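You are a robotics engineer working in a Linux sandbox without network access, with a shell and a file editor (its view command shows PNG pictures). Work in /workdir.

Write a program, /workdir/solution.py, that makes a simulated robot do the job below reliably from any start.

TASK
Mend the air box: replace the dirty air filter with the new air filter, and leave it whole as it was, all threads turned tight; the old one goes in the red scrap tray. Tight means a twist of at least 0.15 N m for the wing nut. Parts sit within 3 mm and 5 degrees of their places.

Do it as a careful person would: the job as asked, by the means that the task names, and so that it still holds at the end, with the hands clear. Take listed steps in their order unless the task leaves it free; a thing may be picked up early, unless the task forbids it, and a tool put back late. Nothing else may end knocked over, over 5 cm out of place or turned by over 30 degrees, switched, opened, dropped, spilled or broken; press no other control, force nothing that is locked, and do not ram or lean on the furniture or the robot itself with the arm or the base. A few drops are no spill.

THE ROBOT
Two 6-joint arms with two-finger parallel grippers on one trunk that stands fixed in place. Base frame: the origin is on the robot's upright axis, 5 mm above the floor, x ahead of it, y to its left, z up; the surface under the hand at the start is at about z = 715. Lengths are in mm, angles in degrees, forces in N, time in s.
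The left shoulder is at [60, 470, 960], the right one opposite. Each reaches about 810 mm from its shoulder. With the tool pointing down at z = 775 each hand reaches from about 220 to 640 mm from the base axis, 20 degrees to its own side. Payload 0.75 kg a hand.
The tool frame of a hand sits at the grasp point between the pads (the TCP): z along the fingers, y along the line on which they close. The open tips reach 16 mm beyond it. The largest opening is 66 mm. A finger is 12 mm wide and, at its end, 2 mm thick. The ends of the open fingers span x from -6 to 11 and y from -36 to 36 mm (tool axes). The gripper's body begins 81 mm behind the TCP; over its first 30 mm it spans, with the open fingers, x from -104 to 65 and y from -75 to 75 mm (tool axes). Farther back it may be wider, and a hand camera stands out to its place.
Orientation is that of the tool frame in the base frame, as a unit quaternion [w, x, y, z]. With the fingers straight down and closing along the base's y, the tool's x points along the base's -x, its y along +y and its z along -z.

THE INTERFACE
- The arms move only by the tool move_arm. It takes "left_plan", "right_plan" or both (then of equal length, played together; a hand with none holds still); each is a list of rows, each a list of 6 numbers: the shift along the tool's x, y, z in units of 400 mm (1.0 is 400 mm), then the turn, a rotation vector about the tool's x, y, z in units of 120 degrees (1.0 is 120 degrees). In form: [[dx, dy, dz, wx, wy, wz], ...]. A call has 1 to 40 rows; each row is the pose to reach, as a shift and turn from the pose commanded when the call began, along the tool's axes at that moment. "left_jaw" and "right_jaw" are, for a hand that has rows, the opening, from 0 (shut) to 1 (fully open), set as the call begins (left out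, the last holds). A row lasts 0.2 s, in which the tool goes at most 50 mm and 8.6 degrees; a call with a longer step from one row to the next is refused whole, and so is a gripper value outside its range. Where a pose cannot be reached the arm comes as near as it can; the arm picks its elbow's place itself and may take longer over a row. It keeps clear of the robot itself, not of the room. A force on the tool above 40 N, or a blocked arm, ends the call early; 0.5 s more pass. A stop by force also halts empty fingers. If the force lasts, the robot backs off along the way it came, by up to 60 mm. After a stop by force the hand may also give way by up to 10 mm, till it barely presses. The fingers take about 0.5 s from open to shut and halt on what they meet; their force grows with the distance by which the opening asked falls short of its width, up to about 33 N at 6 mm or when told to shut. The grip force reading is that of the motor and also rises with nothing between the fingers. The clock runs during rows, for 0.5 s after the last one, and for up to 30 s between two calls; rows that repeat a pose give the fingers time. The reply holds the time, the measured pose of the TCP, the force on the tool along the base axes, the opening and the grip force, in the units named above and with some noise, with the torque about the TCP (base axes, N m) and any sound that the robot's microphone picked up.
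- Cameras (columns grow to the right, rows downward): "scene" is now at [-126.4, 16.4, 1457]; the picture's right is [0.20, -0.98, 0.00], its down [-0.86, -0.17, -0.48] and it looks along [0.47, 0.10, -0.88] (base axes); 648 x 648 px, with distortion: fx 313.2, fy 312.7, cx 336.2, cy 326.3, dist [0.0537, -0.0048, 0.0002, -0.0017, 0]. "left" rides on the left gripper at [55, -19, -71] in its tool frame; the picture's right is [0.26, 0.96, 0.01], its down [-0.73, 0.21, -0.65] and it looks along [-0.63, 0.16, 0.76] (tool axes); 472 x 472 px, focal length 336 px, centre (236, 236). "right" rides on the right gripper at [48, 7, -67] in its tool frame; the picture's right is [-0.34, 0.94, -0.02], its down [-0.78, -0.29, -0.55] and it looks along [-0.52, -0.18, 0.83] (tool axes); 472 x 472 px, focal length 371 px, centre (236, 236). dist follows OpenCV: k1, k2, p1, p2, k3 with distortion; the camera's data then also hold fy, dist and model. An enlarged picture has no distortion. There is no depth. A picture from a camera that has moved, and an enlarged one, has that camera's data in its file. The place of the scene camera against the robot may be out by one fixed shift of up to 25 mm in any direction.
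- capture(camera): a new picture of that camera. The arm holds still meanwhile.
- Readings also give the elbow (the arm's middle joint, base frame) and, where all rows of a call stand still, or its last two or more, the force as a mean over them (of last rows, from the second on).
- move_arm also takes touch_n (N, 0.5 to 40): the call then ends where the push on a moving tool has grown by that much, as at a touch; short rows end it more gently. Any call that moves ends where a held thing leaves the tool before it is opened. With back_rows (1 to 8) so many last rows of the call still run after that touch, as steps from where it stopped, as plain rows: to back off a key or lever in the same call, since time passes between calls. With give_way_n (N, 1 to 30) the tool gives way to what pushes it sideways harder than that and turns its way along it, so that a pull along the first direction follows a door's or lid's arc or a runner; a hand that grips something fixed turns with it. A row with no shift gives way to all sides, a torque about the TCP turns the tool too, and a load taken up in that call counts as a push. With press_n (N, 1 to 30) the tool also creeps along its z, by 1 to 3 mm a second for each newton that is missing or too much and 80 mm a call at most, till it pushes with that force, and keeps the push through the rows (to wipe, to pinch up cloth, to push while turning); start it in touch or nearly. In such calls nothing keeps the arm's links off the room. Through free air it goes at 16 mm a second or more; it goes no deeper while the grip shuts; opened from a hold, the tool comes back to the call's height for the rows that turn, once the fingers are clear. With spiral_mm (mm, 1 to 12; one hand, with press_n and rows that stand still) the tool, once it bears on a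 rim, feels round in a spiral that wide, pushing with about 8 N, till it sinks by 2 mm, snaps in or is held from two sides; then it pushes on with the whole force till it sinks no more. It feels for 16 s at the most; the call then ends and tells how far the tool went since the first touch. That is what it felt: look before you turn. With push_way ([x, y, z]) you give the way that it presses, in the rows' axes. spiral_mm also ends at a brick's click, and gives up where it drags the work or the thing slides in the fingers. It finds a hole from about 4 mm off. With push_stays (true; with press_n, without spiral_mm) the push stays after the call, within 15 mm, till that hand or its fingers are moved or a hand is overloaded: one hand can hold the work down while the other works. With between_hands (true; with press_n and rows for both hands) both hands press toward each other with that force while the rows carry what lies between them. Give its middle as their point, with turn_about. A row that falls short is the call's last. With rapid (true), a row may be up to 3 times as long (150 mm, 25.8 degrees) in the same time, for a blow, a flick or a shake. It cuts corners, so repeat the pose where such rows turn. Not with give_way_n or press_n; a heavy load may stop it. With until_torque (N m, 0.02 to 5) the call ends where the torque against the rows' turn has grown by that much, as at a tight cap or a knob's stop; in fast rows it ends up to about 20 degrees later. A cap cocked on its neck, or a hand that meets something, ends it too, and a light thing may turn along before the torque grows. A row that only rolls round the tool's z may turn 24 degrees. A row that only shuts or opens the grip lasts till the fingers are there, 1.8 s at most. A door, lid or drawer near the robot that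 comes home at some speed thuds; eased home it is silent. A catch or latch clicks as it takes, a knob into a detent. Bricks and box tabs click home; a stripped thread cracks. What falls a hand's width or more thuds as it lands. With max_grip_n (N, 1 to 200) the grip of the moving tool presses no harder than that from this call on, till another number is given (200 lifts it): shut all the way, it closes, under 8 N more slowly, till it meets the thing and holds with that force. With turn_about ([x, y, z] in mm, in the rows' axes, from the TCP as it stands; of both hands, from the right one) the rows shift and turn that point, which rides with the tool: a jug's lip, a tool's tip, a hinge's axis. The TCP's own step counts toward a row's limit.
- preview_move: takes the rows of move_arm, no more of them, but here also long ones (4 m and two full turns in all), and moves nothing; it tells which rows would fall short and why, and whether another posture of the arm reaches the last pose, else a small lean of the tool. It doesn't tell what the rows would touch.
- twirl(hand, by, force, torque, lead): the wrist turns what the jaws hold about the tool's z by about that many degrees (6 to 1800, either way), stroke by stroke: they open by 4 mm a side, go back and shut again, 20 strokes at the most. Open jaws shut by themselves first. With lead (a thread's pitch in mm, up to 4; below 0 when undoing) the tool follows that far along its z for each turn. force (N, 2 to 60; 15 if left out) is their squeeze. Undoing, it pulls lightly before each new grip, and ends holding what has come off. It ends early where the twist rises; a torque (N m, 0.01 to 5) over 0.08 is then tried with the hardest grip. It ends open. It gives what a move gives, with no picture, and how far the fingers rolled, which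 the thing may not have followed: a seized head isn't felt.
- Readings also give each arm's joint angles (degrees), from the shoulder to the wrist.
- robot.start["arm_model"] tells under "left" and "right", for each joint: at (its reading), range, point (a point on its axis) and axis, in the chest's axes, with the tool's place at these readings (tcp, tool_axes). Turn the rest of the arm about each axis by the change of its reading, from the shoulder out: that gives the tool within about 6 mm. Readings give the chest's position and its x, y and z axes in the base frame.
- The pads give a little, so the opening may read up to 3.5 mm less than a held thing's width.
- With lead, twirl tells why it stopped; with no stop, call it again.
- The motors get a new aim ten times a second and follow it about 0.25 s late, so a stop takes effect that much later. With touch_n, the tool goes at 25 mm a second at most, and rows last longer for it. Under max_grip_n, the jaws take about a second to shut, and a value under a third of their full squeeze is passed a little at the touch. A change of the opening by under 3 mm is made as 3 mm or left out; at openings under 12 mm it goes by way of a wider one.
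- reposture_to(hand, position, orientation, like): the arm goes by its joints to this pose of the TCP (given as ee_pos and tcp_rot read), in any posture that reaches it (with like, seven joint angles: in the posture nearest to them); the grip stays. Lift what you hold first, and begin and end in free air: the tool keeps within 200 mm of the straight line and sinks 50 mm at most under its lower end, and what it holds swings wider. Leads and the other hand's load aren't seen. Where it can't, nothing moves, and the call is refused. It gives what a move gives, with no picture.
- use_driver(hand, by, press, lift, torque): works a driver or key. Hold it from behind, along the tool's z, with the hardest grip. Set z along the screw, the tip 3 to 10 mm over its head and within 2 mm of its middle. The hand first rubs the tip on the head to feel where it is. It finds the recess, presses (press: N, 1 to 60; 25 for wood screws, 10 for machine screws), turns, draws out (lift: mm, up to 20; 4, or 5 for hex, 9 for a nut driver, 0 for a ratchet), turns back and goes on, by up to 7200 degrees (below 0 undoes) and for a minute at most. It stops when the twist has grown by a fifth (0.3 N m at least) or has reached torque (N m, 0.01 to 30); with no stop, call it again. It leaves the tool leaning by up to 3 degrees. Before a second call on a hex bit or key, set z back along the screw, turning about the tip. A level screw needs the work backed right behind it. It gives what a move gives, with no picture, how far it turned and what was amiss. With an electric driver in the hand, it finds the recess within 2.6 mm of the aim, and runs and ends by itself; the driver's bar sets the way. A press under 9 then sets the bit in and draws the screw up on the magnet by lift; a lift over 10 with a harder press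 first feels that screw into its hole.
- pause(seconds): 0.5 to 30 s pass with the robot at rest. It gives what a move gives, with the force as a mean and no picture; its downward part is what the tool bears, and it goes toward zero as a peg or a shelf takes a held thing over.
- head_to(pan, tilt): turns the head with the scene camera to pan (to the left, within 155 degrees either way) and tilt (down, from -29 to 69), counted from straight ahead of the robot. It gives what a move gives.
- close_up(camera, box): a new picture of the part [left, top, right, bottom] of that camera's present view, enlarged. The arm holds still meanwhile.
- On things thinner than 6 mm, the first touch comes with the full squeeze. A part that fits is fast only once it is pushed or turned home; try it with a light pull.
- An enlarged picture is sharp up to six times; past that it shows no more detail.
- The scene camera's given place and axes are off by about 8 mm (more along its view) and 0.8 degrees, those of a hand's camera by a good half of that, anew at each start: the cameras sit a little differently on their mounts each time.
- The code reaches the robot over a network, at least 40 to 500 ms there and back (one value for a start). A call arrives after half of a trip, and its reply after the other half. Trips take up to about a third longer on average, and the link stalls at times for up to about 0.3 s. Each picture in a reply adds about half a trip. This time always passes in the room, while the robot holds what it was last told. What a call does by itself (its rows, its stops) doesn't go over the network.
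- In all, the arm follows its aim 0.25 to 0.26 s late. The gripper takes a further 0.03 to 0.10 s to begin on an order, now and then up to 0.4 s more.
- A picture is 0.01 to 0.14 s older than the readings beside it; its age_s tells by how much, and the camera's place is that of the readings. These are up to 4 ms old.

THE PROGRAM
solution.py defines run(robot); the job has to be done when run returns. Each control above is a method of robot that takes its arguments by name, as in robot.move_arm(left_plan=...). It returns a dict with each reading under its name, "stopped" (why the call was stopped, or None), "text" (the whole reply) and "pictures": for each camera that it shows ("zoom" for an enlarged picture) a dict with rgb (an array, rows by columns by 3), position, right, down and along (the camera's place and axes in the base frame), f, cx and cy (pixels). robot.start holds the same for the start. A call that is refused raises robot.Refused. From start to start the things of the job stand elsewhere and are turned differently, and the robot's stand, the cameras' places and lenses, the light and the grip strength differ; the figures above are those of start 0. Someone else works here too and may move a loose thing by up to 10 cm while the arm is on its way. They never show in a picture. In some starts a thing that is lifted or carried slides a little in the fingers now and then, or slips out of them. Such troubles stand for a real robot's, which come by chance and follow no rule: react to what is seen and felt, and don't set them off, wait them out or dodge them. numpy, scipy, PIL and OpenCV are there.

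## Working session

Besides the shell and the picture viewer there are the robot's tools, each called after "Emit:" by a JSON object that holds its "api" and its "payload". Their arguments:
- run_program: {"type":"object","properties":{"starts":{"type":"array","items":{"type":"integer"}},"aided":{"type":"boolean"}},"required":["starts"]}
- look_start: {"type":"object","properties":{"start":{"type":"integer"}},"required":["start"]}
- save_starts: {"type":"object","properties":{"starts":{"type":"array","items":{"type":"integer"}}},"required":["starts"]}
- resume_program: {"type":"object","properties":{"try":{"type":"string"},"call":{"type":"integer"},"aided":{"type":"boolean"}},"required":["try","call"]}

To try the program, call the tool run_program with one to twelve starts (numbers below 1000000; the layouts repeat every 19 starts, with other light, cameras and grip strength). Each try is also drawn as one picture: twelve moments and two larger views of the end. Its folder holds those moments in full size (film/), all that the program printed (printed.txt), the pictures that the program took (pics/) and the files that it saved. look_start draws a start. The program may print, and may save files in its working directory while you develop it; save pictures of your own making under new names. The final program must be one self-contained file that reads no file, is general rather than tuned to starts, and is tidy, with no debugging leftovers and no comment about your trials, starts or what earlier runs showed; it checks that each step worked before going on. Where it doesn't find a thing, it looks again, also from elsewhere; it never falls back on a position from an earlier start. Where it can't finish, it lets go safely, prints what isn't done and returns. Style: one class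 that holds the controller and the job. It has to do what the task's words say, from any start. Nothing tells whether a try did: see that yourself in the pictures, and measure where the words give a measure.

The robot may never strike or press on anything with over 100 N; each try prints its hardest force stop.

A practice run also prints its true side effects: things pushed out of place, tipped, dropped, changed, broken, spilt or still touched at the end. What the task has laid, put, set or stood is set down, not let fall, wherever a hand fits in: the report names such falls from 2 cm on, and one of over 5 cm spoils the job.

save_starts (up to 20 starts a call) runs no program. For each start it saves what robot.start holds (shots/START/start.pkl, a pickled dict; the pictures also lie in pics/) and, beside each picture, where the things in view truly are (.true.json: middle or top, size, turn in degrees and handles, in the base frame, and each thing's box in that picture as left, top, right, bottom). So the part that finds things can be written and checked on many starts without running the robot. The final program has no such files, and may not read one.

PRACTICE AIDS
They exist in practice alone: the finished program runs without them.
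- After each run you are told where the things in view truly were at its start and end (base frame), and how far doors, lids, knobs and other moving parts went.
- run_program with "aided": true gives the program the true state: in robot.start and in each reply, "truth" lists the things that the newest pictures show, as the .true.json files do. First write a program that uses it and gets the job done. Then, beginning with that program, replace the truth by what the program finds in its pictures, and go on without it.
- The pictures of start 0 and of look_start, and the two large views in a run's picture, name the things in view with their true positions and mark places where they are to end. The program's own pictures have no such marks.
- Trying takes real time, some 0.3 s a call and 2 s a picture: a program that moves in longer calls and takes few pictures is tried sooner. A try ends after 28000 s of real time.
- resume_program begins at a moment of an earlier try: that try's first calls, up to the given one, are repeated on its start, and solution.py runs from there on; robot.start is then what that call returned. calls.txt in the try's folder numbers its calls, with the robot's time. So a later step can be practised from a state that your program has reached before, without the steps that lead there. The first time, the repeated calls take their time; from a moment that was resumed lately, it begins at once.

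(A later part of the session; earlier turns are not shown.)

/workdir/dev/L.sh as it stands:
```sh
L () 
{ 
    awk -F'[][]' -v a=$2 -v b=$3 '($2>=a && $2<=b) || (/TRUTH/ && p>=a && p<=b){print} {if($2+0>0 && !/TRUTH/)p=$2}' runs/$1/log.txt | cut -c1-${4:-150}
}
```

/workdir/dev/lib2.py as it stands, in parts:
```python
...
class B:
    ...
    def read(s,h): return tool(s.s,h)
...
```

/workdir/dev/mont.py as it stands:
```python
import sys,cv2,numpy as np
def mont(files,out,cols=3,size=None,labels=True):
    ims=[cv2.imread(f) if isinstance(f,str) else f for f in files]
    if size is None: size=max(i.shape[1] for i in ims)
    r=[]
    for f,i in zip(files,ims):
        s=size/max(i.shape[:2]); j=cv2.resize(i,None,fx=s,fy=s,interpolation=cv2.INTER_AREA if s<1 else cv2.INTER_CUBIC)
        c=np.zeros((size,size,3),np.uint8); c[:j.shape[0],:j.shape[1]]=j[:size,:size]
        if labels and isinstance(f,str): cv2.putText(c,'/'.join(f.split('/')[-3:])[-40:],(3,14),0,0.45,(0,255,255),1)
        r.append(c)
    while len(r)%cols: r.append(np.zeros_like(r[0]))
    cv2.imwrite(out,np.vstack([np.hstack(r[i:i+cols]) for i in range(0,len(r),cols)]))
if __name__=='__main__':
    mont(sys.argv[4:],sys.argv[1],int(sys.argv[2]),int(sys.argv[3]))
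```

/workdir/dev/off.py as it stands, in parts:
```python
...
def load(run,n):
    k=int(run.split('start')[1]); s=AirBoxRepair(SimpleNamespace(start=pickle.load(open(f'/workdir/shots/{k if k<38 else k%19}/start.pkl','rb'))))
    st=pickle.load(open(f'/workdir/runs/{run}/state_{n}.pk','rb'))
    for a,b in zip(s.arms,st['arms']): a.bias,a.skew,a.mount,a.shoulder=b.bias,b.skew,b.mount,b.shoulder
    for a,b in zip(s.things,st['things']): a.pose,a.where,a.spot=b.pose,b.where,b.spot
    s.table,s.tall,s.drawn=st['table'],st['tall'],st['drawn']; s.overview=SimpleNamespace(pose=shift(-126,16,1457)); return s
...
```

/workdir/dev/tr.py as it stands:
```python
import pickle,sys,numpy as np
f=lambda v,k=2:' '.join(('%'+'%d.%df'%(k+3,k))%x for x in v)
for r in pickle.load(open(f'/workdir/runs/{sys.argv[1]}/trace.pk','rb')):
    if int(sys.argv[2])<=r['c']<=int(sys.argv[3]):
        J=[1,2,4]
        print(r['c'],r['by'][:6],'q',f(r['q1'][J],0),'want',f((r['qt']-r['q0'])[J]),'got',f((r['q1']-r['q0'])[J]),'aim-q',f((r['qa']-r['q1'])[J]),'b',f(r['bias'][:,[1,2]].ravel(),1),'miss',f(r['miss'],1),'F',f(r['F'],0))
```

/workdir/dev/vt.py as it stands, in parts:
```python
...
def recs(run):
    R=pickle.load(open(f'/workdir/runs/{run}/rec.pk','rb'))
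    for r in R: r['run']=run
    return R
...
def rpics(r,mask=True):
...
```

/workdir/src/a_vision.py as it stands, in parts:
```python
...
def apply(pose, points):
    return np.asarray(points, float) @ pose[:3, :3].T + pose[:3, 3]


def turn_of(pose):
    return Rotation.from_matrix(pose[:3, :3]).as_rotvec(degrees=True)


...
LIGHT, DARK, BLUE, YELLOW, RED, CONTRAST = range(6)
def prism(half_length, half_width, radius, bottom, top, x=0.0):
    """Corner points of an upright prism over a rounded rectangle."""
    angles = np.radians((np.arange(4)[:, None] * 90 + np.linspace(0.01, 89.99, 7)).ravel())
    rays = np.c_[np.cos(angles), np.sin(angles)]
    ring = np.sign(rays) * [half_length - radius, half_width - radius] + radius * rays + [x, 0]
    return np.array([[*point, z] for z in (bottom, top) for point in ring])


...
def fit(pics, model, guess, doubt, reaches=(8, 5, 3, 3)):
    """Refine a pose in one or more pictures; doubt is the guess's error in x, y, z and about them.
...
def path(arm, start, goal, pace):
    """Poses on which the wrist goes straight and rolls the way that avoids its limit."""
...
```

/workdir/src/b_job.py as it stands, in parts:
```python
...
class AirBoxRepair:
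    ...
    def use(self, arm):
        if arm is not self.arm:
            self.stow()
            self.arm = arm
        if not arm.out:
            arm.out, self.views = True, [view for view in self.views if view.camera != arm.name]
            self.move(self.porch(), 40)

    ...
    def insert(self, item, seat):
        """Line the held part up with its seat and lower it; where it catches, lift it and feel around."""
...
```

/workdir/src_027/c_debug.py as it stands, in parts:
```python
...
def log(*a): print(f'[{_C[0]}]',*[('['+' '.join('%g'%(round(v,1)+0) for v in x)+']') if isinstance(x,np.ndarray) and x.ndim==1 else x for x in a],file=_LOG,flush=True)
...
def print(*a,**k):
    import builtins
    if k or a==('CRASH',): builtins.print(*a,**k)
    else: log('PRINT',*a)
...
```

View /tmp/m.png

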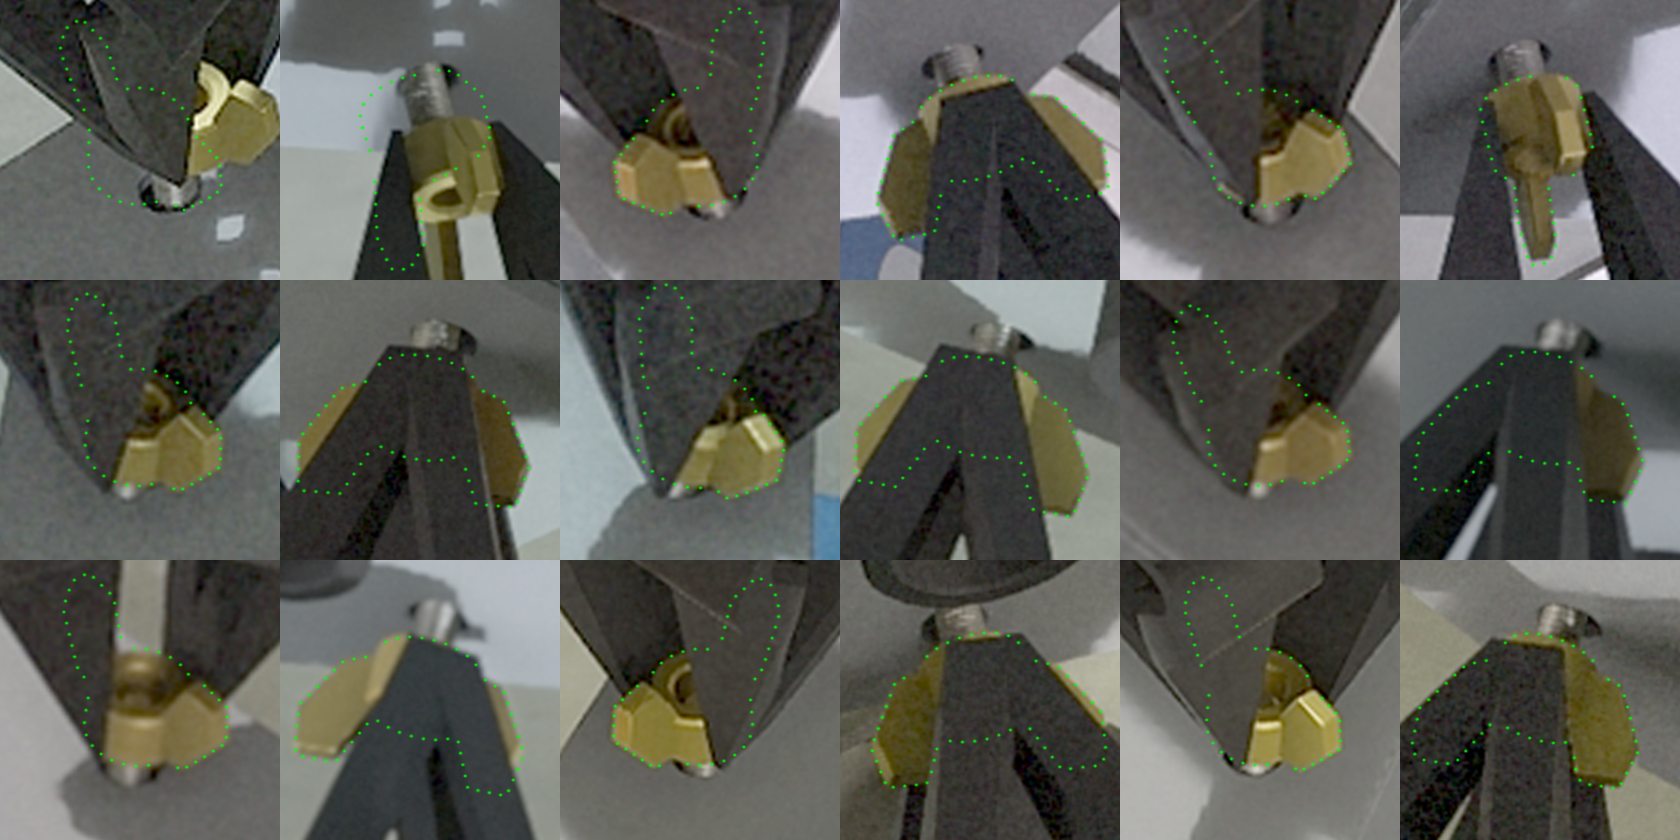

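```bash
cd /workdir && cat > /tmp/a.py <<'E'
import pickle,glob,re,numpy as np
import matplotlib; matplotlib.use('Agg'); import matplotlib.pyplot as plt
E
python3 /tmp/a.py 2>&1 | tail -1
cat > /tmp/a.py <<'E'
import pickle,glob,re,numpy as np,cv2
im=np.full((620,900,3),255,np.uint8)
P=lambda l,f:(int(200+l*30),int(520-f*18))
for l in range(-5,23,5): cv2.line(im,P(l,-5),P(l,28),(220,220,220)); cv2.putText(im,str(l),P(l,-5),0,.5,0)
for f in range(0,28,5): cv2.line(im,P(-6,f),P(23,f),(220,220,220)); cv2.putText(im,str(f),P(-6,f),0,.5,0)
for d in glob.glob('runs/027_*')+glob.glob('runs/028_*'):
    T=pickle.load(open(d+'/trace.pk','rb')); L=open(d+'/log.txt').read()
    sd=[int(x) for x in re.findall(r'\[(\d+)\] set_down',L)]
    ends={int(a):float(b) for a,b in re.findall(r'\[(\d+)\]   lower (\S+)',L)}
    false={int(a) for a in re.findall(r'\[(\d+)\] !! \w+ InterruptedError\(.(?:the fingers met|something lies)',L)}
    sde={min(e for e in ends if e>s) for s in sd if any(e>s for e in ends)}
    for r in T:
        if r['by']!='lower' and '028' not in d: continue
        c=r['c']; col=(0,0,255) if c in false else (0,160,0) if c in sde else (255,0,0) if c in ends else (120,120,120)
        cv2.circle(im,P(r['miss'][2],r['F'][2]),4 if c in false else 2,col,-1)
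        if c in false: print(d,c,r['miss'].round(1),r['F'],r['q1'].round(0))
cv2.imwrite('/tmp/m.png',im)
E
python3 /tmp/a.py
```

```text
ModuleNotFoundError: No module named 'matplotlib'
runs/027_start0 729 [-9.  -5.7  4. ] [-24.0, 11.1, 23.1] [ 72.  39.  89. -57.  53. -74.]
runs/027_start0 756 [4.6 4.2 7.4] [-13.7, 20.1, 26.0] [ 70.  40.  88. -59.  54. -73.]
runs/027_start0 788 [-0.6  2.5  3.6] [-19.7, 26.3, 24.0] [ 70.  38.  90. -58.  51. -76.]
runs/027_start0 820 [-8.2 -6.8  4.4] [-24.5, 19.0, 20.9] [ 72.  40.  88. -59.  51. -75.]
runs/027_start0 860 [-7.6 -4.1  4.2] [-26.0, 15.9, 20.1] [ 72.  39.  89. -59.  51. -74.]
runs/027_start0 947 [-5.2 -3.2  3.7] [-18.3, 18.2, 21.8] [ 67.  35.  98. -66.  32. -85.]
runs/027_start16 571 [ 0.6 -2.1  5.4] [5.1, -9.1, 1.6] [62. 60. 45. -1. 59. -2.]
runs/027_start12 44 [1.3 1.2 6.1] [-16.3, -16.6, -1.1] [46. 65. 28.  1. 85. 71.]
runs/027_start15 40 [ 0.7 -0.5  3.5] [2.3, 2.2, 3.4] [ 49.  61.  29.  -1.  85. -42.]
runs/027_start17 416 [ 1.  -2.4 11.9] [-22.3, 26.7, 5.7] [50. 69. 28. 10. 62. 96.]
runs/027_start17 443 [ 1.1 -2.5  6.9] [3.0, -3.3, 4.3] [50. 70. 29. 11. 60. 95.]
runs/027_start17 468 [ 1.  -2.1 11.8] [-23.8, 26.0, 5.0] [50. 70. 28. 11. 61. 95.]
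runs/027_start17 493 [ 1.8 -2.3 13. ] [-23.6, 27.3, 6.3] [50. 69. 28. 11. 61. 95.]
runs/027_start17 521 [ 1.3 -1.3  5. ] [2.5, -3.4, 3.5] [50. 68. 33. 12. 58. 94.]
runs/027_start17 543 [ 0.1 -1.   5.3] [-15.9, 18.1, 2.5] [49. 65. 36. 12. 57. 93.]
runs/027_start17 569 [ 1.7 -1.1  9.6] [-17.9, 21.0, 5.1] [50. 69. 29. 12. 61. 94.]
runs/027_start17 593 [ 1.2 -1.6  3.9] [3.8, -3.9, 3.2] [50. 67. 33. 12. 58. 94.]
runs/027_start17 616 [ 0.7 -0.5  5.1] [-1.5, 2.0, 4.2] [49. 65. 36. 12. 58. 93.]
runs/027_start17 641 [-0.8  1.   4.4] [1.8, -1.4, 4.1] [50. 66. 35. 12. 58. 94.]
```

View /tmp/m.png

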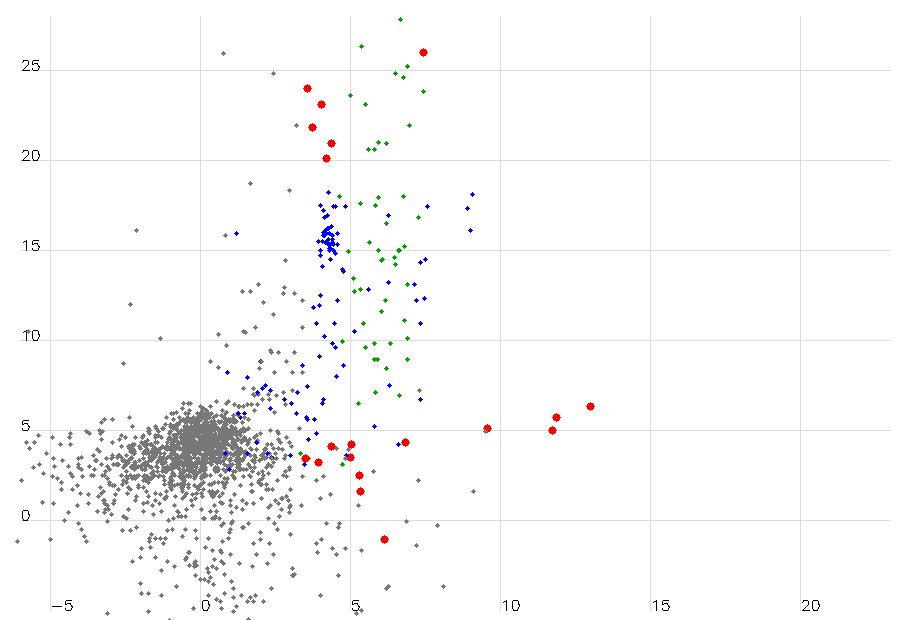

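```bash
cd /workdir && . dev/L.sh; L 027_start14 520 600 230 | cut -c1-330; echo; L 027_start16 690 800 130 | grep -v "wfit\|watch_" | head -50
```

```text
[520]   #112 registered_ l q 0.79 [384.7 -12 728.6 86.5 0.1] chg [-0.2 -0.1 -0.1 0.1 0 0.5] 
[521]   #113 registered_ l q 0.72 [384.6 -11.9 728.8 86.3 0.1] chg [-0.3 -0.1 0.1 -0.1 0 0.2] 
[522]   #114 registered_ r q 0.71 [384 -13.3 730.1 86.4 0.2] chg [-0.9 -1.5 1.4 -0.2 0.1 0.3] 
[523]   #115 registered_ r q 0.65 [384.6 -12.8 729.1 86.2 0.1] chg [-0.3 -0.9 0.4 -0.1 0.1 0.2] 
[523]   route cover right lean 0 [384.9 -11.8 768.7 86.1 0] box
[524] close_in cover 66 right t 799.8
[526]   #116 sight_cover r q 0.99 [349.4 -231.6 728 90.4 1.8] chg [-1.9 -4 -0.6 -1.9 0.8 0.1] 
[528]   #117 sight_cover r q 0.98 [351.1 -228.4 728.8 90.3 0.2] chg [0 -0.8 0.4 -0.2 0.1 -0.1] 
[541] insert cover right t 827.1
[544]   #118 sight_hold_cover r q 0.00 [4.5 0 60.5 180 180] chg [0 0 0 0 0 0] 
[544]   #119 sight_hold_cover r q 0.03 [-20.8 -0.6 52 173.7 158.9] chg [-0.2 0.2 -1 0.1 2.9 4.5] 
[544]   sight_hold False [4.4 0 0.5] tilt [0 0]
[546]   settle poor [10.2 -8.2 2.6 0.1 1.5 0.8]
[547]   #120 wfit_box s q 0.38 [389.2 -11 728.7 87.6 0] chg [4.3 0.9 0 0 0 1.6] 
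[548]   #121 wfit_box l q 0.25 [388.5 -12.1 728.7 86.3 0] chg [3.6 -0.2 0 0 0 0.2] 
[548] !! transfer InterruptedError('the air box is not where it was') 
      TRUTH [('black air box', [387.0, 21.0, 775.0], -91.0, 0), ('new air filter', [388.0, 22.0, 771.0], 89.0, 0), ('grey air box cover', [387.0, -50.0, 872.0], 107.0, 93), ('wing nut', [290.0, 97.0, 738.0], 91.0, 0), ('wing nut',
[548] PRINT Starting over, as the air box is not where it was.
[548] find air box right t 839.3
[555]   #122 spot_airbox s q 0.81 [390.3 15.3 728.7 87.7 0.1] chg [-0.6 -2.8 0 0.1 -0.1 1.6] 
[555]   find table
[555] transfer cover box right t 850.0
[556]   #123 registered_cover s q 0.88 [389.1 15.4 729.6 87.6 0.3] chg [-1.2 0 1 0.1 -0.3 -0.1] 
[557]   #124 registered_cover s q 0.83 [390.8 15.5 727.9 87.8 0.3] chg [1 0.1 -0.7 0.3 -0.2 0.2] 
[558]   #125 registered_cover l q 0.78 [390.4 15.6 728.7 87.8 0.1] chg [0.1 0.1 0 -0.1 -0.1 0] 
[559]   #126 registered_cover l q 0.74 [389.8 16 729.1 87.7 0.1] chg [-0.5 0.6 0.4 0 0.1 -0.1] 
[560]   #127 registered_cover r q 0.00 [390.3 15.4 728.7 87.8 0] chg [0 0 0 0 0 0] 
[560] !! transfer RuntimeError('there is no way to take the cover to the box') 
      TRUTH [('black air box', [387.0, 21.0, 775.0], -91.0, 0), ('new air filter', [388.0, 22.0, 771.0], 89.0, 0), ('grey air box cover', [274.0, -424.0, 1045.0], -110.0, 61), ('wing nut', [290.0, 97.0, 738.0], 91.0, 0), ('wing nu
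[560] transfer cover table right t 850.0
[560]   route cover right lean 0 [430 -380 728.7 165 0] table
[561] set_down cover table right t 861.8
[562]   TEXT stopped in row 22 (right hand): the held thing left the tool; the commanded pose is now the measured one ['heard: thud', 'stopped in row 22 (right hand): the held thing left the tool; the commanded pose is now the mea
[562] !! transfer InterruptedError('the cover slipped out of the fingers') 
      TRUTH [('black air box', [387.0, 21.0, 775.0], -91.0, 0), ('new air filter', [388.0, 22.0, 771.0], 89.0, 0), ('grey air box cover', [529.0, -250.0, 772.0], 44.0, 90), ('wing nut', [290.0, 97.0, 738.0], 91.0, 0), ('wing nut',
[570] PRINT Stopped, as there is no way to take the cover to the box. Not done: fit the cover; tighten the first wing nut; tighten the second wing nut; leave the box where it stood.
[570] END real 872 cpu 59

[693] insert cover left t 1026.7
[697]   #173 sight_hold_cover l q 0.71 [5.7 -0.5 58.6 -179.4 179.7] chg [0.5 -0.5 -0.5 -0.1 0.3 0.6] 
[697]   sight_hold True [5.4 -0.6 -1.4] tilt [-0.1 0.3]
[699]   observe True [3.3 5.9 66.3 0.6 0.4] true [3.1 4.4 65.6 0 1] link [-3.9 1.6 0.8]
[703]   observe True [-0.2 0.2 63.1 0.3 0.2] true [-0.2 -1 62.6 -1 1] link [-3.9 1.7 0.7]
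[722]   observe True [-1.4 -0.8 16.4 -0.3 0.2] true [-1.4 -1.7 16.6 -1 1] link [-3.1 1.5 0.4]
[726]   observe True [-0.2 0.1 16.1 0.2 0.2] true [-0.2 -1 15.6 -1 1] link [-3.1 1.6 0.1]
[730]   lower 1.4 xy [-0.4 -0.6] [-1.5, 1.0, 3.5]
[731]   #190 sight_hold_cover l q 0.77 [4.5 -0.3 58.6 -179.9 179.1] chg [-1.3 0.2 0.1 0 -1.2 -0.5] 
[731]   sight_hold True [5.4 -0.4 -1.3] tilt [-0.1 -0.9]
[733]   observe True [0.2 0.3 1.2 0.4 1.1] true [0 0 1.6 0 1] link [-2.9 1.7 0]
[736] find cover left t 1083.8
[741]   #195 registered_ s q 0.73 [417.9 102.3 715.9 103.7 1] chg [0.9 0.5 -1.5 -0.7 0.7 -0.2] 
[742]   #196 registered_ s q 0.75 [435.2 108.3 690 103.8 2.6] chg [18.3 6.1 -27.4 0.2 -2.5 0] 
[743]   #197 registered_ l q 0.81 [422.1 104.4 708.4 102.2 1.8] chg [6.1 -1.2 -9 1.8 -0.2 -1.6] 
[744]   #198 registered_ l q 0.88 [418.3 100.4 712.3 101.7 1] chg [2.3 -5.2 -5.1 1 0 -2] 
[745]   #199 registered_ r q 0.80 [417.7 100.4 716.5 104.7 1] chg [1.8 -5.2 -0.9 1 0.1 0.9] 
[746]   #200 registered_ r q 0.74 [415.7 108.1 717.4 104 0.6] chg [-0.2 2.4 0 0.5 -0.3 0.2] 
[749]   #201 seek_cover slr q 0.37 [416.5 104.9 758.5 104.4 1.7] chg [-0.2 3 -0.1 0.7 -0.2 0] 
[755]   #202 seek_cover slr q 0.29 [322.3 66 715.3 104.9 31.7] chg [-28.5 -11.4 -2.1 -9.1 30.5 -10.5] 4s
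[758]   #203 seek_cover slr q 0.29 [322.7 63.6 715.7 104.6 31.7] chg [-22.1 -13.7 -1.7 0.4 32 24.1] 4s
[761]   #204 seek_cover slr q 0.27 [326.7 49.3 714.6 103.8 31.7] chg [-24.1 -22 -2.8 -22.8 24.1 -58.8] 3s
[764]   #205 seek_cover slr q 0.29 [324.9 57 714.5 104.3 31.7] chg [-31.9 3.7 -2.9 -9.9 30.2 -11.4] 3s
[770]   #206 seek_cover slr q 0.38 [421 106.1 758 104.1 1.9] chg [8.8 -16.4 -0.7 -15.5 -7.4 -12.4] 3s
[773]   #207 seek_cover slr q 0.38 [415.1 98.7 762.4 103.7 2.3] chg [-1.7 -2.6 -3 -0.2 2.3 -0.6] 3s
[776]   #208 seek_cover slr q 0.36 [417.3 106.8 758.4 103.7 1.1] chg [-15.3 -3 -4.3 -4.1 18.6 -0.5] 
[779]   #209 seek_cover slr q 0.38 [417.5 105.3 758.5 104.2 1.6] chg [16.6 6.5 -4.2 5.3 -16.1 -0.4] 3s
[785]   #210 seek_cover slr q 0.25 [353.9 430.2 719.5 74.5 20.3] chg [-14.9 16.8 2.1 -3.8 20.5 -41.7] 3s
[788]   #211 seek_cover slr q 0.25 [405 438.3 721.4 79.7 25.2] chg [30.2 7 4 0.9 -25.3 -24.2] 3s
[791]   #212 seek_cover slr q 0.28 [596 382.6 717.9 91.5 3.9] chg [-6.8 -0.7 0.5 -1.3 3.7 11.1] 
[794]   #213 seek_cover slr q 0.29 [423.3 431.2 718.5 78.2 17.4] chg [-23.5 11.8 1.1 8.6 15.1 10.4] 3s
[794] !! find RuntimeError('cannot find the cover') 
      TRUTH [('black air box', [418.0, 101.0, 764.0], -77.0, 0), ('new air filter', [419.0, 101.0, 760.0], -77.0, 0), ('grey air b
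[794] !! transfer RuntimeError('cannot find the cover') 
      TRUTH [('black air box', [418.0, 101.0, 764.0], -77.0, 0), ('new air filter', [419.0, 101.0, 760.0], -77.0, 0), ('grey air b
[794] PRINT Stopped, as cannot find the cover. Not done: fit the cover; tighten the first wing nut; tighten the second wing nut; l
[794] END real 1286 cpu 163
```

```bash
cd /workdir && d=runs/027_start14; python3 dev/tr.py 027_start14 528 546; sed -n 538,547p $d/calls.txt | cut -c1-200; python3 dev/mont.py /tmp/m.png 2 600 $d/117_*.jpg $d/118_*.jpg $d/120_*.jpg $d/121_*.jpg; python3 - <<'E'
import pickle
R=pickle.load(open('/workdir/runs/027_start14/rec.pk','rb'))
for n in (117,118,120): print(R[n]['opening'],R[n]['tool'][:3,3].round(),[(t['name'],t['centre'],t['yaw'],t['tilt']) for t in R[n]['truth'] if 'air box' in t['name']])
E
```

```text
529 settle q  21 111  49 want  1.11  0.50 -1.10 got  0.94  0.34 -1.03 aim-q -0.15  0.10 -0.15 b  0.1  0.1 -0.2 -0.1 miss  1.4  0.3  1.7 F  -0  -0   3
530 lower q  22 111  49 want  0.41  0.22 -0.37 got  0.32  0.09 -0.41 aim-q -0.16  0.14 -0.08 b  0.1  0.1 -0.1 -0.0 miss  1.4  0.3  1.1 F   4   2   4
531 lower q  22 111  48 want  0.55  0.25 -0.54 got  0.51  0.16 -0.68 aim-q -0.22  0.10  0.02 b  0.1  0.1 -0.1 -0.0 miss  0.6  1.1  0.6 F   3   1   6
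532 lower q  22 111  48 want  0.50  0.20 -0.44 got  0.38  0.24 -0.62 aim-q -0.13 -0.03  0.06 b  0.1  0.1 -0.1 -0.0 miss  0.4  0.5  0.6 F   2   3   4
533 lower q  23 111  47 want  0.68  0.07 -0.49 got  0.74  0.11 -0.85 aim-q -0.32 -0.02  0.24 b  0.1  0.1 -0.1 -0.0 miss  1.2 -0.2 -0.6 F   3   3   5
534 lower q  24 111  46 want  0.58  0.09 -0.41 got  0.43  0.14 -0.56 aim-q -0.10 -0.04  0.04 b  0.1  0.1 -0.1 -0.0 miss  1.1 -0.4  0.8 F   2   3   5
535 lower q  24 112  46 want  0.71  0.04 -0.49 got  0.52  0.08 -0.49 aim-q -0.07 -0.03 -0.12 b  0.1  0.1 -0.1 -0.0 miss  0.8 -0.6  1.1 F   2   2   6
536 lower q  25 112  45 want  0.86  0.06 -0.78 got  0.84 -0.03 -0.57 aim-q -0.24  0.10 -0.32 b  0.1  0.1 -0.1 -0.0 miss  0.7 -0.8  0.5 F   0  -0   3
537 settle q  25 112  45 want  0.03  0.09 -0.21 got -0.04  0.20 -0.39 aim-q -0.20 -0.10  0.07 b  0.1  0.1 -0.1 -0.0 miss  0.7 -0.8  0.0 F   4   4   5
538 settle q  25 112  45 want  0.07 -0.11  0.19 got  0.08 -0.20  0.35 aim-q -0.25 -0.63  0.14 b  0.1  0.1 -0.1 -0.1 miss  0.7 -0.8  0.2 F  -8  -8   2
539 settle q  25 111  45 want -0.01  0.09 -0.16 got  0.06 -0.10  0.18 aim-q -1.31  0.16 -0.40 b  0.1  0.1 -0.1 -0.1 miss  0.2 -0.3  0.2 F   3   2  -1
541 pick q  23 111  48 want -2.43 -0.43  2.86 got -2.37 -0.23  2.63 aim-q -2.29 -0.84  0.39 b  0.1  0.2 -0.1  0.0 miss -0.5 -0.6 -1.1 F  -2  -2  -9
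542 travel q  13 107  62 want -10.04 -5.10 15.13 got -10.10 -4.56 14.55 aim-q -2.03 -1.19  0.74 b  0.1  0.2 -0.1  0.0 miss -1.2 -0.4 -2.1 F  -0  -1  -8
543 travel q  51  41  90 want 38.23 -65.90 27.38 got 38.83 -65.54 27.93 aim-q -1.01 -1.01 -0.39 b  0.1  0.2 -0.1  0.0 miss  7.6 -10.4 -7.8 F -17 -31  -5
545 settle q  51  43  89 want -0.49  0.90 -1.93 got -0.73  1.50 -1.20 aim-q -2.74 -0.54 -0.94 b  0.1  0.2 -0.1  0.0 miss  7.4 -10.9 -0.7 F  18  14   4
546 settle q  51  43  89 want  0.24 -0.60 -0.72 got  0.23 -0.07 -0.04 aim-q -0.35 -1.29 -1.16 b  0.2  0.0 -0.1 -0.2 miss  7.5 -10.8 -2.6 F -16 -32   2
538 822.2 s move_arm
539 823.6 s move_arm
540 824.9 s move_arm
541 827.1 s move_arm
542 831.1 s move_arm
543 834.7 s move_arm
544 834.9 s capture
545 837.6 s move_arm
546 839.3 s move_arm
547 839.6 s close_up
65.9 [ 352. -221.  825.] [('black air box', [382.0, -6.0, 775.0], -93.0, 0), ('grey air box cover', [350.0, -223.0, 762.0], -89.0, 0), ('air box leaflet', [598.0, 398.0, 862.0], -85.0, 0)]
29.4 [393. -18. 888.] [('black air box', [387.0, 21.0, 775.0], -91.0, 0), ('grey air box cover', [387.0, -50.0, 875.0], 102.0, 93), ('air box leaflet', [598.0, 398.0, 862.0], -85.0, 0)]
29.4 [393. -18. 885.] [('black air box', [387.0, 21.0, 775.0], -91.0, 0), ('grey air box cover', [387.0, -50.0, 872.0], 107.0, 93), ('air box leaflet', [598.0, 398.0, 862.0], -85.0, 0)]
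```

View /tmp/m.png

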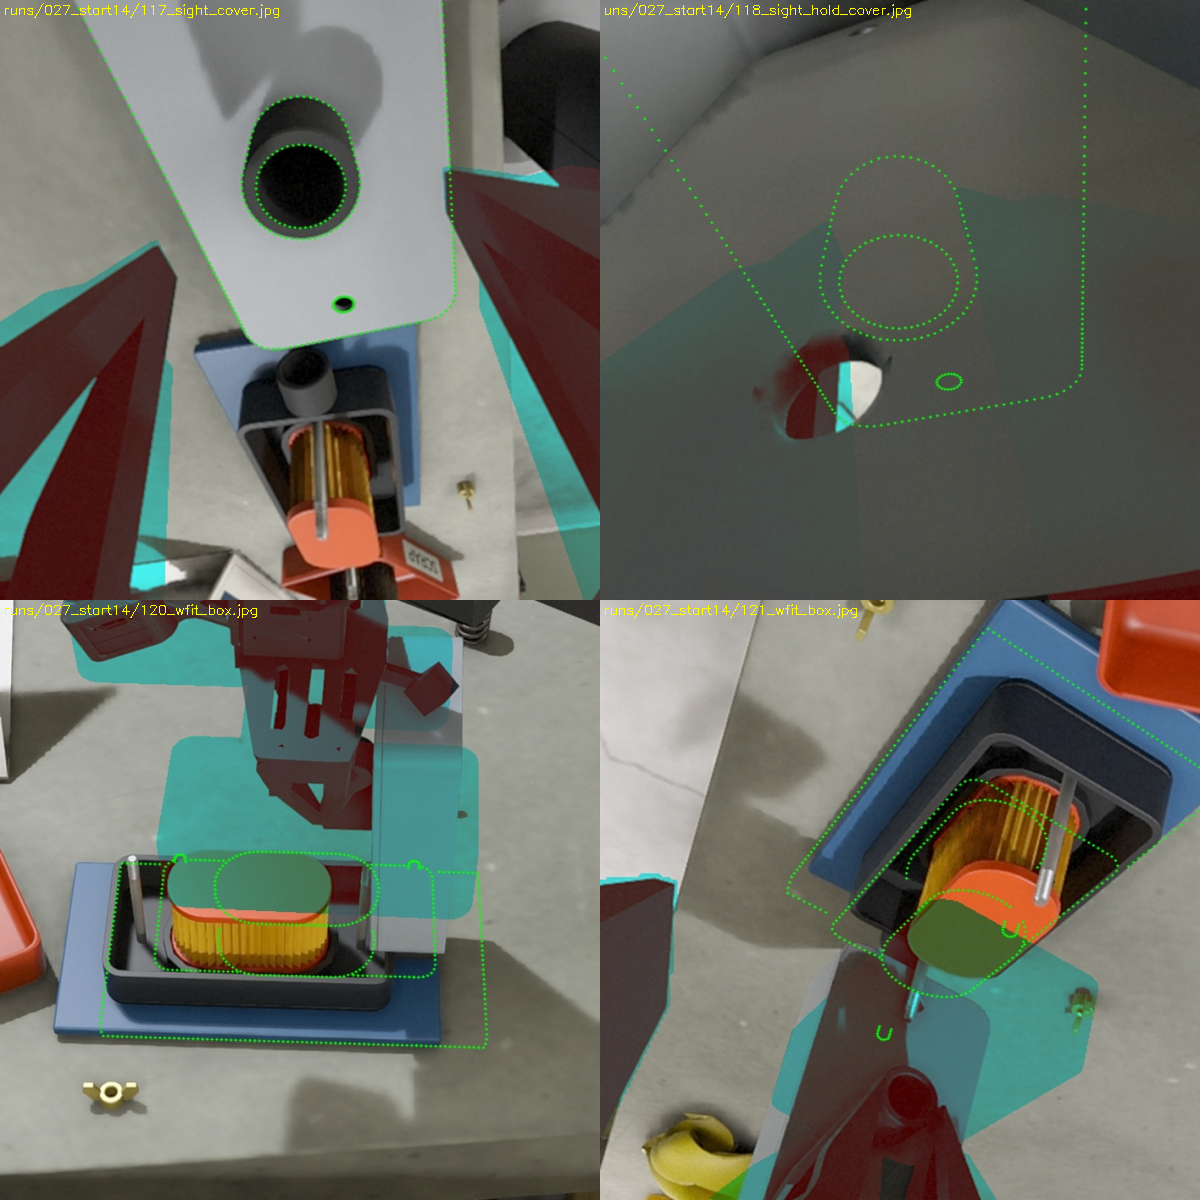

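```bash
cd /workdir && d=runs/027_start16; python3 dev/mont.py /tmp/m.png 2 708 $d/196_*.jpg $d/200_*.jpg;  . dev/L.sh; L 027_start13 160 186 200 | cut -c1-200
```

```text
[161]   spin 180 q6 136.8 o 29.6 T -0.03 F [-1.2, 1.1, 1.8] [356.7 144.2 833]
[164]   #31 sight_firstnut l q 0.97 [356.3 144.1 813.2 178.6 0.1] chg [-1.2 0.3 0 -0.1 0 1.2] 
[167]   spin 180 q6 136.7 o 29.6 T -0.01 F [4.0, -5.2, -0.2] [355.9 143.4 833.4]
[168]   route first wing nut left lean 1 [320 510 727.4 15 0] table
[168] set_down first wing nut table left t 266.1
[171]   #32 sight_hold_firstnut l q 0.96 [-1.3 -0.1 20.5 -91.2 178.9] chg [-0.7 -0.1 0.8 0 -0.6 -1.2] 
[171]   sight_hold True [-0.9 -0.1 2] tilt [0 -1.1]
[180]   TEXT stopped in row 5 (left hand): the force on the tool passed its limit at 40 N (the readings are from after the stop); the commanded pose is now the measured one ['stopped in row 5 (left ha
[180] !! transfer InterruptedError('the arm was stopped: stopped in row 5 (left hand): the force on the tool passed its limit at 40 N (the readings are from after the stop); the commanded pose is now 
      TRUTH [('black air box', [404.0, 103.0, 773.0], -40.0, 0), ('new air filter', [596.0, -162.0, 756.0], 98.0, 0), ('grey air box cover', [404.0, 103.0, 801.0], -40.0, 0), ('wing nut', [319.0, 511.
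[180] PRINT Starting over, as the arm was stopped: stopped in row 5 (left hand): the force on the tool passed its limit at 40 N (the readings are from after the stop); the commanded pose is now the me
[180] transfer first wing nut table left t 289.9
[180]   route first wing nut left lean 1 [320 510 727.4 15 0] table
[180] set_down first wing nut table left t 289.9
[183]   #33 sight_hold_firstnut l q 0.45 [-4 3.5 17.4 -76.6 179] chg [-2.7 3.5 -3.1 0 0.1 14.6] 
[183]   #34 sight_hold_firstnut l q 0.66 [-1.2 3.4 12.1 -78.4 168.6] chg [8.3 3.2 -2.1 -6.6 13.5 22] 
[183]   sight_hold True [2.4 3.5 -6] tilt [0.4 -11.4]
```

View /tmp/m.png

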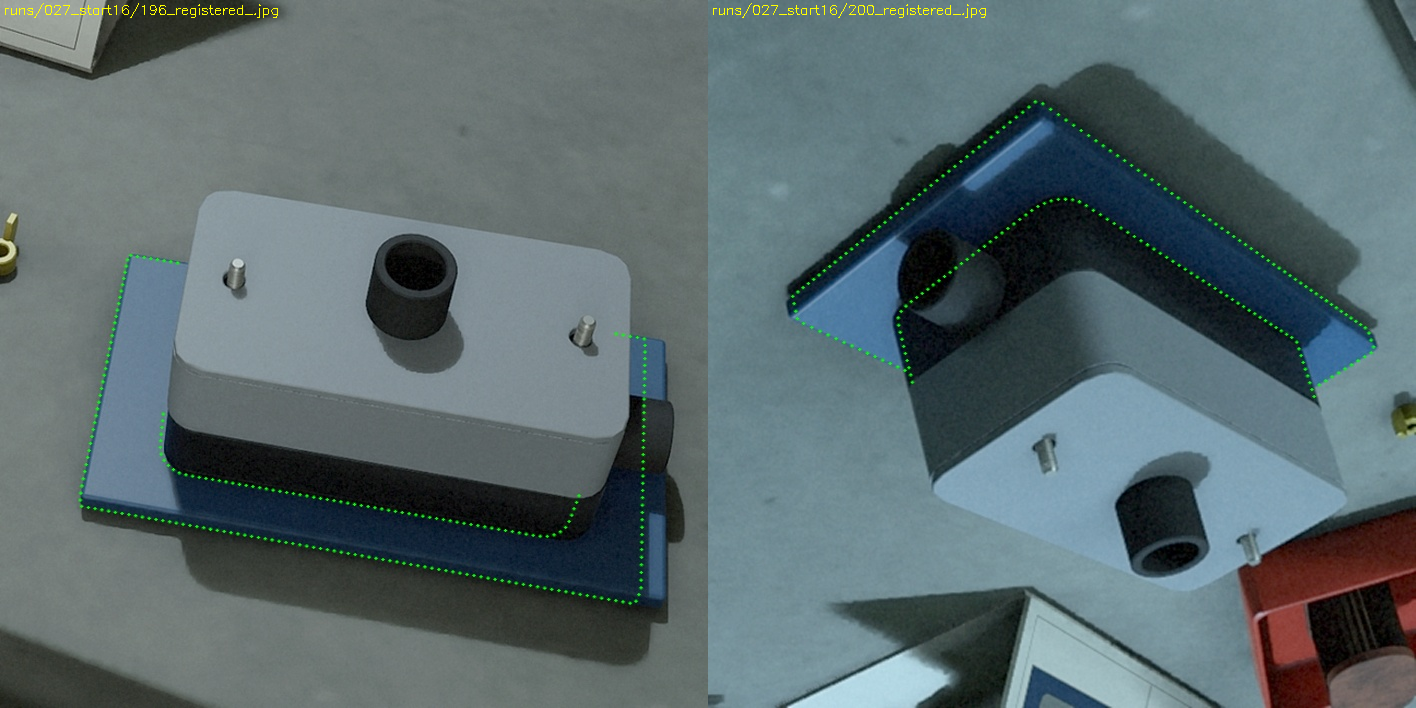

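```bash
cd /workdir && python3 dev/tr.py 027_start13 174 181; . dev/L.sh; grep -n "\] wrench.* -1 " runs/027_start11/log.txt | head -3; n=$(grep -n "\] wrench.* -1 " runs/027_start11/log.txt | head -1 | cut -d: -f1); sed -n "$((n-6)),$((n+45))p" runs/027_start11/log.txt | cut -c1-110 | awk 'NR<12||NR%4==0||NR>32'
```

```text
174 lower q  14 140  24 want  0.93  0.07 -1.32 got  1.03  0.00 -1.04 aim-q -0.05  0.12 -0.34 b  0.0  0.0  0.1  0.0 miss -0.8  0.0 -0.3 F   1  -0   6
175 lower q  16 140  23 want  0.92  0.07 -1.32 got  1.07  0.06 -1.13 aim-q -0.10  0.06 -0.24 b  0.0  0.0  0.1  0.0 miss -1.1  0.2 -0.7 F   0  -0   6
176 lower q  16 140  22 want  0.89 -0.00 -1.21 got  0.92 -0.07 -0.92 aim-q  0.02 -0.29 -0.34 b  0.0  0.0  0.1  0.0 miss -0.5  0.1  0.0 F  -4  -1   5
177 lower q  18 140  21 want  1.02  0.04 -1.30 got  1.06 -0.00 -1.05 aim-q -0.00  0.10 -0.30 b  0.0  0.0  0.1  0.0 miss -0.6  0.0 -0.1 F   3   2   5
178 lower q  18 140  21 want  1.01  0.00 -1.25 got  0.85 -0.07 -0.77 aim-q  0.20 -0.28 -0.54 b  0.0  0.0  0.1  0.0 miss -0.4 -0.1  0.9 F  -6  -1  16
179 lower q  19 140  20 want  1.22  0.01 -1.48 got  0.66  0.07 -0.97 aim-q  0.59 -0.41 -0.56 b  0.0  0.0  0.1  0.0 miss -0.1  0.1  2.4 F  -7  -2  25
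180 lower q  19 140  20 want  1.62 -0.14 -1.49 got -0.00 -0.11  0.27 aim-q  0.00  0.00  0.00 b  0.0  0.0  0.1  0.0 miss -0.1  0.0  7.3 F  -1  -2   7
181 travel q  14 140  24 want -4.19  0.11  4.08 got -4.80  0.00  3.91 aim-q -1.27  0.16  0.42 b  0.0  0.0  0.1  0.0 miss  3.6 -0.1  3.1 F   6   0 -11
360:[772] wrench first wing nut -1 26 right t 1120.7
398:[838] wrench first wing nut -1 26 right t 1222.7
489:[1017] wrench second wing nut -1 26 right t 1510.3
[754]   spin -180 q6 93.6 o 28.3 T 0.08 F [-3.2, -0.5, -1.1] [438.8 -114.7 817.4]
[757]   #208 sight_firstnut r q 0.96 [440.1 -116.4 799 -142.8 0.1] chg [1.3 -1.4 0.4 -0.1 -0.1 0] 
[763]   spin -180 q6 92.4 o 28.4 T 0.09 F [-1.4, 0.8, -1.2] [438.3 -114.3 817.3]
[766]   #209 sight_firstnut r q 0.91 [439.5 -116.3 798.5 38.1 0.1] chg [0.5 -2 0.9 -0.1 0 0.1] 
[771]   TEXT stopped in row 28 (right hand): the torque grew by the amount asked; the commanded pose is now th
[772]   spin -90 q6 -8.6 o 28.3 T 0.02 F [0.0, 0.0, -8.6] [437.1 -117.1 815.8]
[772] wrench first wing nut -1 26 right t 1120.7
[775]   #210 sight_firstnut r q 0.94 [438.2 -116.6 797.9 -40 0.1] chg [0.1 1.6 0.3 -0.1 0.1 0.6] 
[781]   grip 11.7 31.2 [436.7 -112.2 817.4]
[783]   play W o 11.7 T 0.0 F [1.7, 1.2, -7.9] [438.6 -116.1 817.4]
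[784]   play W o 11.7 T 0.05 F [1.8, 1.3, -8.3] [438.2 -116.1 817.4]
[785]   play W o 11.7 T 0.05 F [-1.0, -2.3, -8.4] [437.6 -116.1 817.4]
[789]   play W o 11.7 T 0.14 F [-10.8, -9.8, -11.4] [435.7 -116.5 818.4]
[793]   play W o 11.7 T 0.16 F [-8.5, -8.7, -9.8] [435.3 -116.7 818.9]
[797]   play W o 11.7 T 0.1 F [-13.4, -14.2, -10.2] [435.3 -116.7 819.6]
[801]   play W o 11.7 T 0.17 F [-14.2, -13.8, -10.7] [435.8 -116.8 819.7]
[805]   play W o 11.7 T 0.03 F [-0.7, 0.3, -8.4] [437.3 -116.4 819.7]
[806]   play W o 11.7 T 0.15 F [-3.3, -4.0, -8.9] [437.8 -116.4 819.7]
[807]   play W o 11.7 T 0.13 F [-2.6, -2.6, -9.8] [438.1 -116.1 819.8]
[808]   play W o 11.7 T 0.18 F [-0.4, -0.2, -9.2] [438.4 -116 819.8]
[811]   #211 sight_firstnut r q 0.92 [438.4 -115.9 798.1 11.3 0.1] chg [0.2 0.7 0.1 0 0 51.3] 
[822]   spin -90 q6 29.4 o 29.5 T 0.08 F [-1.5, -0.9, -4.8] [438.3 -115.3 818.5]
[823]   spin -90 q6 119.2 o 29.5 T 0.1 F [-6.5, -6.7, -7.2] [437.6 -114.7 818.7]
[826]   #212 sight_firstnut r q 0.84 [438.2 -115.8 797 -167.8 0.1] chg [-0.3 -1 -0.8 -0.1 -0.1 0.3] 
[829]   spin -90 q6 29.0 o 29.5 T 0.08 F [4.5, 4.9, 0.5] [437.9 -115.5 818.5]
[830]   spin -90 q6 118.3 o 29.2 T 0.2 F [-0.8, -1.0, 0.0] [438 -114.9 818.6]
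[833]   #213 sight_firstnut r q 0.85 [438.4 -115.8 796.5 23.5 0.1] chg [-0.1 -0.9 -0.5 -0.1 -0.1 10.3] 
[837]   TEXT stopped in row 3 (right hand): the torque grew by the amount asked; the commanded pose is now the
[838]   spin -90 q6 -70.9 o 28.6 T -0.16 F [10.5, 10.7, -2.0] [439.3 -116 815.9]
[838] wrench first wing nut -1 26 right t 1222.7
[841]   #214 sight_firstnut r q 0.91 [440 -115.3 797.2 21.8 0.2] chg [1.8 0.5 0.8 -0.2 0 -0.1] 
[844]   grip 11.9 31.0 [437.2 -115.9 815.9]
[846]   play W o 11.9 T 0.21 F [-0.6, -1.1, -2.2] [441.6 -116 815.8]
[847]   play W o 12.1 T 0.25 F [-8.2, -8.2, -3.8] [441.1 -116 815.9]
[848]   play W o 12.2 T 0.23 F [-4.2, -5.3, -2.3] [441 -116 815.9]
[849]   play W o 12.2 T 0.33 F [-8.8, -9.6, -4.0] [440.9 -116 816]
[850]   play W o 12.2 T 0.41 F [-0.1, -0.3, -2.2] [440.8 -116 816]
```

```bash
cd /workdir && for s in 12 13 15 18; do echo == $s; grep -A12 "\] slide_box" runs/027_start$s/log.txt | grep "slide_box\|sight_airbox" | cut -c1-90 | awk '/slide_box/{print last; print; first=1; next} first{print; first=0} {last=$0} END{print last}'; done
```

```text
== 12

[31] slide_box right t 50.4
[34]   #8 sight_airbox r q 0.89 [469.7 -26.6 713.8 144.4 0.1] chg [0.4 -0.2 -0.1 0.1 -0.1 
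[39]   #10 sight_airbox r q 0.92 [469.7 -27.8 714 144.3 0.1] chg [0.3 -0.6 -0.1 0 -0.1 -0.
[44] !! slide_box InterruptedError('the fingers met something at the air box') 
[39]   #10 sight_airbox r q 0.92 [469.7 -27.8 714 144.3 0.1] chg [0.3 -0.6 -0.1 0 -0.1 -0.
[47] slide_box right t 79.7
[49]   #11 sight_airbox r q 0.96 [468.9 -27 714.3 144.5 0.2] chg [-0.6 0.7 0.4 -0.2 0.1 0.
[78]   #15 sight_airbox r q 0.97 [448.2 -63.8 713.8 134.4 0.1] chg [0.5 0.4 -0.2 0 -0.1 0]
[1136] slide_box right t 1746.4
[1139]   #329 sight_airbox r q 0.95 [438.1 -65.3 712.4 134.5 1.7] chg [-4.5 1.6 -1.2 0.8 1
[1163]   #332 sight_airbox r q 0.93 [471.9 -37.4 713.1 127.4 1.3] chg [7.5 -7.3 -0.5 -0.8 
== 13

[31] slide_box left t 52.7
[34]   #8 sight_airbox l q 0.96 [453.5 53.2 727.1 138.1 0] chg [-0.1 -0.4 0.6 0 0 0] 
[57]   #12 sight_airbox l q 0.94 [403.4 104.1 727.2 139.7 0.1] chg [0.2 0.1 0.3 0 -0.1 0] 
== 15

[31] slide_box right t 57.0
[34]   #8 sight_airbox r q 0.97 [462.3 -20.1 720.7 61.5 0] chg [0.2 -0.1 0 0 0 0] 
[38]   #10 sight_airbox r q 0.94 [462.9 -20.4 720.3 61.4 0.6] chg [0 -0.9 0.8 -0.4 -0.5 0]
[40] !! slide_box InterruptedError('the fingers met something at the air box') 
[38]   #10 sight_airbox r q 0.94 [462.9 -20.4 720.3 61.4 0.6] chg [0 -0.9 0.8 -0.4 -0.5 0]
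[43] slide_box right t 83.3
[45]   #11 sight_airbox r q 0.96 [461.1 -19.7 720.3 61.5 0.4] chg [-0.7 -0.2 0.1 0.1 0.3 0
[74]   #15 sight_airbox l q 0.91 [397 -18.4 721.2 65.5 0.4] chg [-1.6 1.3 0.8 -0.4 -0.1 -0
[996] slide_box right t 1770.2
[999]   #261 sight_airbox r q 0.90 [394.9 -13.3 720.5 64.5 0.3] chg [0.3 1.4 -0.1 0.1 0.2 
[1020]   #264 sight_airbox r q 0.89 [456.6 -5.4 719.9 65.4 0] chg [-2.7 8.6 -0.5 0 0 0.9] 
== 18

[42] slide_box left t 69.2
[45]   #12 sight_airbox l q 0.96 [525 116.2 716.3 138.6 0.1] chg [0 -0.3 -0.1 -0.1 -0.1 0]
[69]   #16 sight_airbox l q 0.96 [464 168.3 716.4 137.7 0.1] chg [0.1 0.2 0 0 -0.1 0] 
```

```bash
cd /workdir && cat > /tmp/a.py <<'E'
import sys; sys.path.insert(0,'/workdir/dev')
from vt import *
B2=[(prism(109.8,59.1,1,1.3,10.3),BLUE,0),(prism(82.2,43,12.3,10.3,40),None,1)]
B3=[B2[0],(B2[1][0],DARK,1)]
out={}
for run in ['027_start%d'%k for k in (0,10,11,12,13,14,15,16,17,18)]:
    R=recs(run); cnt={}
    for r in R:
        if r['tag'] in ('sight_airbox','spot_airbox') and r['q']>.55:
            cnt[r['tag']]=cnt.get(r['tag'],0)+1
            if cnt[r['tag']]>6: continue
            p=rpics(r); row=[r['q']]
            for B in (B2,B3):
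                T,q=fit(p,B+r['model'][2:],r['T'],[6,6,4,2,2,6]); row+=[q,norm(apply(T,[64,0,85])-apply(r['T'],[64,0,85])),norm(turn_of(T@inv(r['T'])))]
            out.setdefault(r['tag'],[]).append(row)
for k,v in out.items(): print(k,len(v),'\n',np.percentile(v,[0,10,50,90,100],axis=0))
E
python3 /tmp/a.py
```

```text
spot_airbox 26 
 [[ 0.64  0.7   0.32  0.21  0.66  0.15  0.16]
 [ 0.72  0.73  0.53  0.25  0.74  0.36  0.22]
 [ 0.82  0.92  3.32  0.46  0.9   3.4   0.42]
 [ 0.9   0.95  9.72  0.99  0.94  8.99  1.01]
 [ 0.94  0.96 11.58  1.32  0.96 11.37  1.23]]
sight_airbox 60 
 [[0.7  0.7  0.   0.   0.7  0.   0.  ]
 [0.86 0.86 0.02 0.04 0.81 0.02 0.05]
 [0.92 0.92 0.09 0.17 0.91 0.1  0.17]
 [0.96 0.96 0.29 0.25 0.96 0.24 0.25]
 [0.97 0.97 0.57 0.43 0.97 0.57 0.42]]
```

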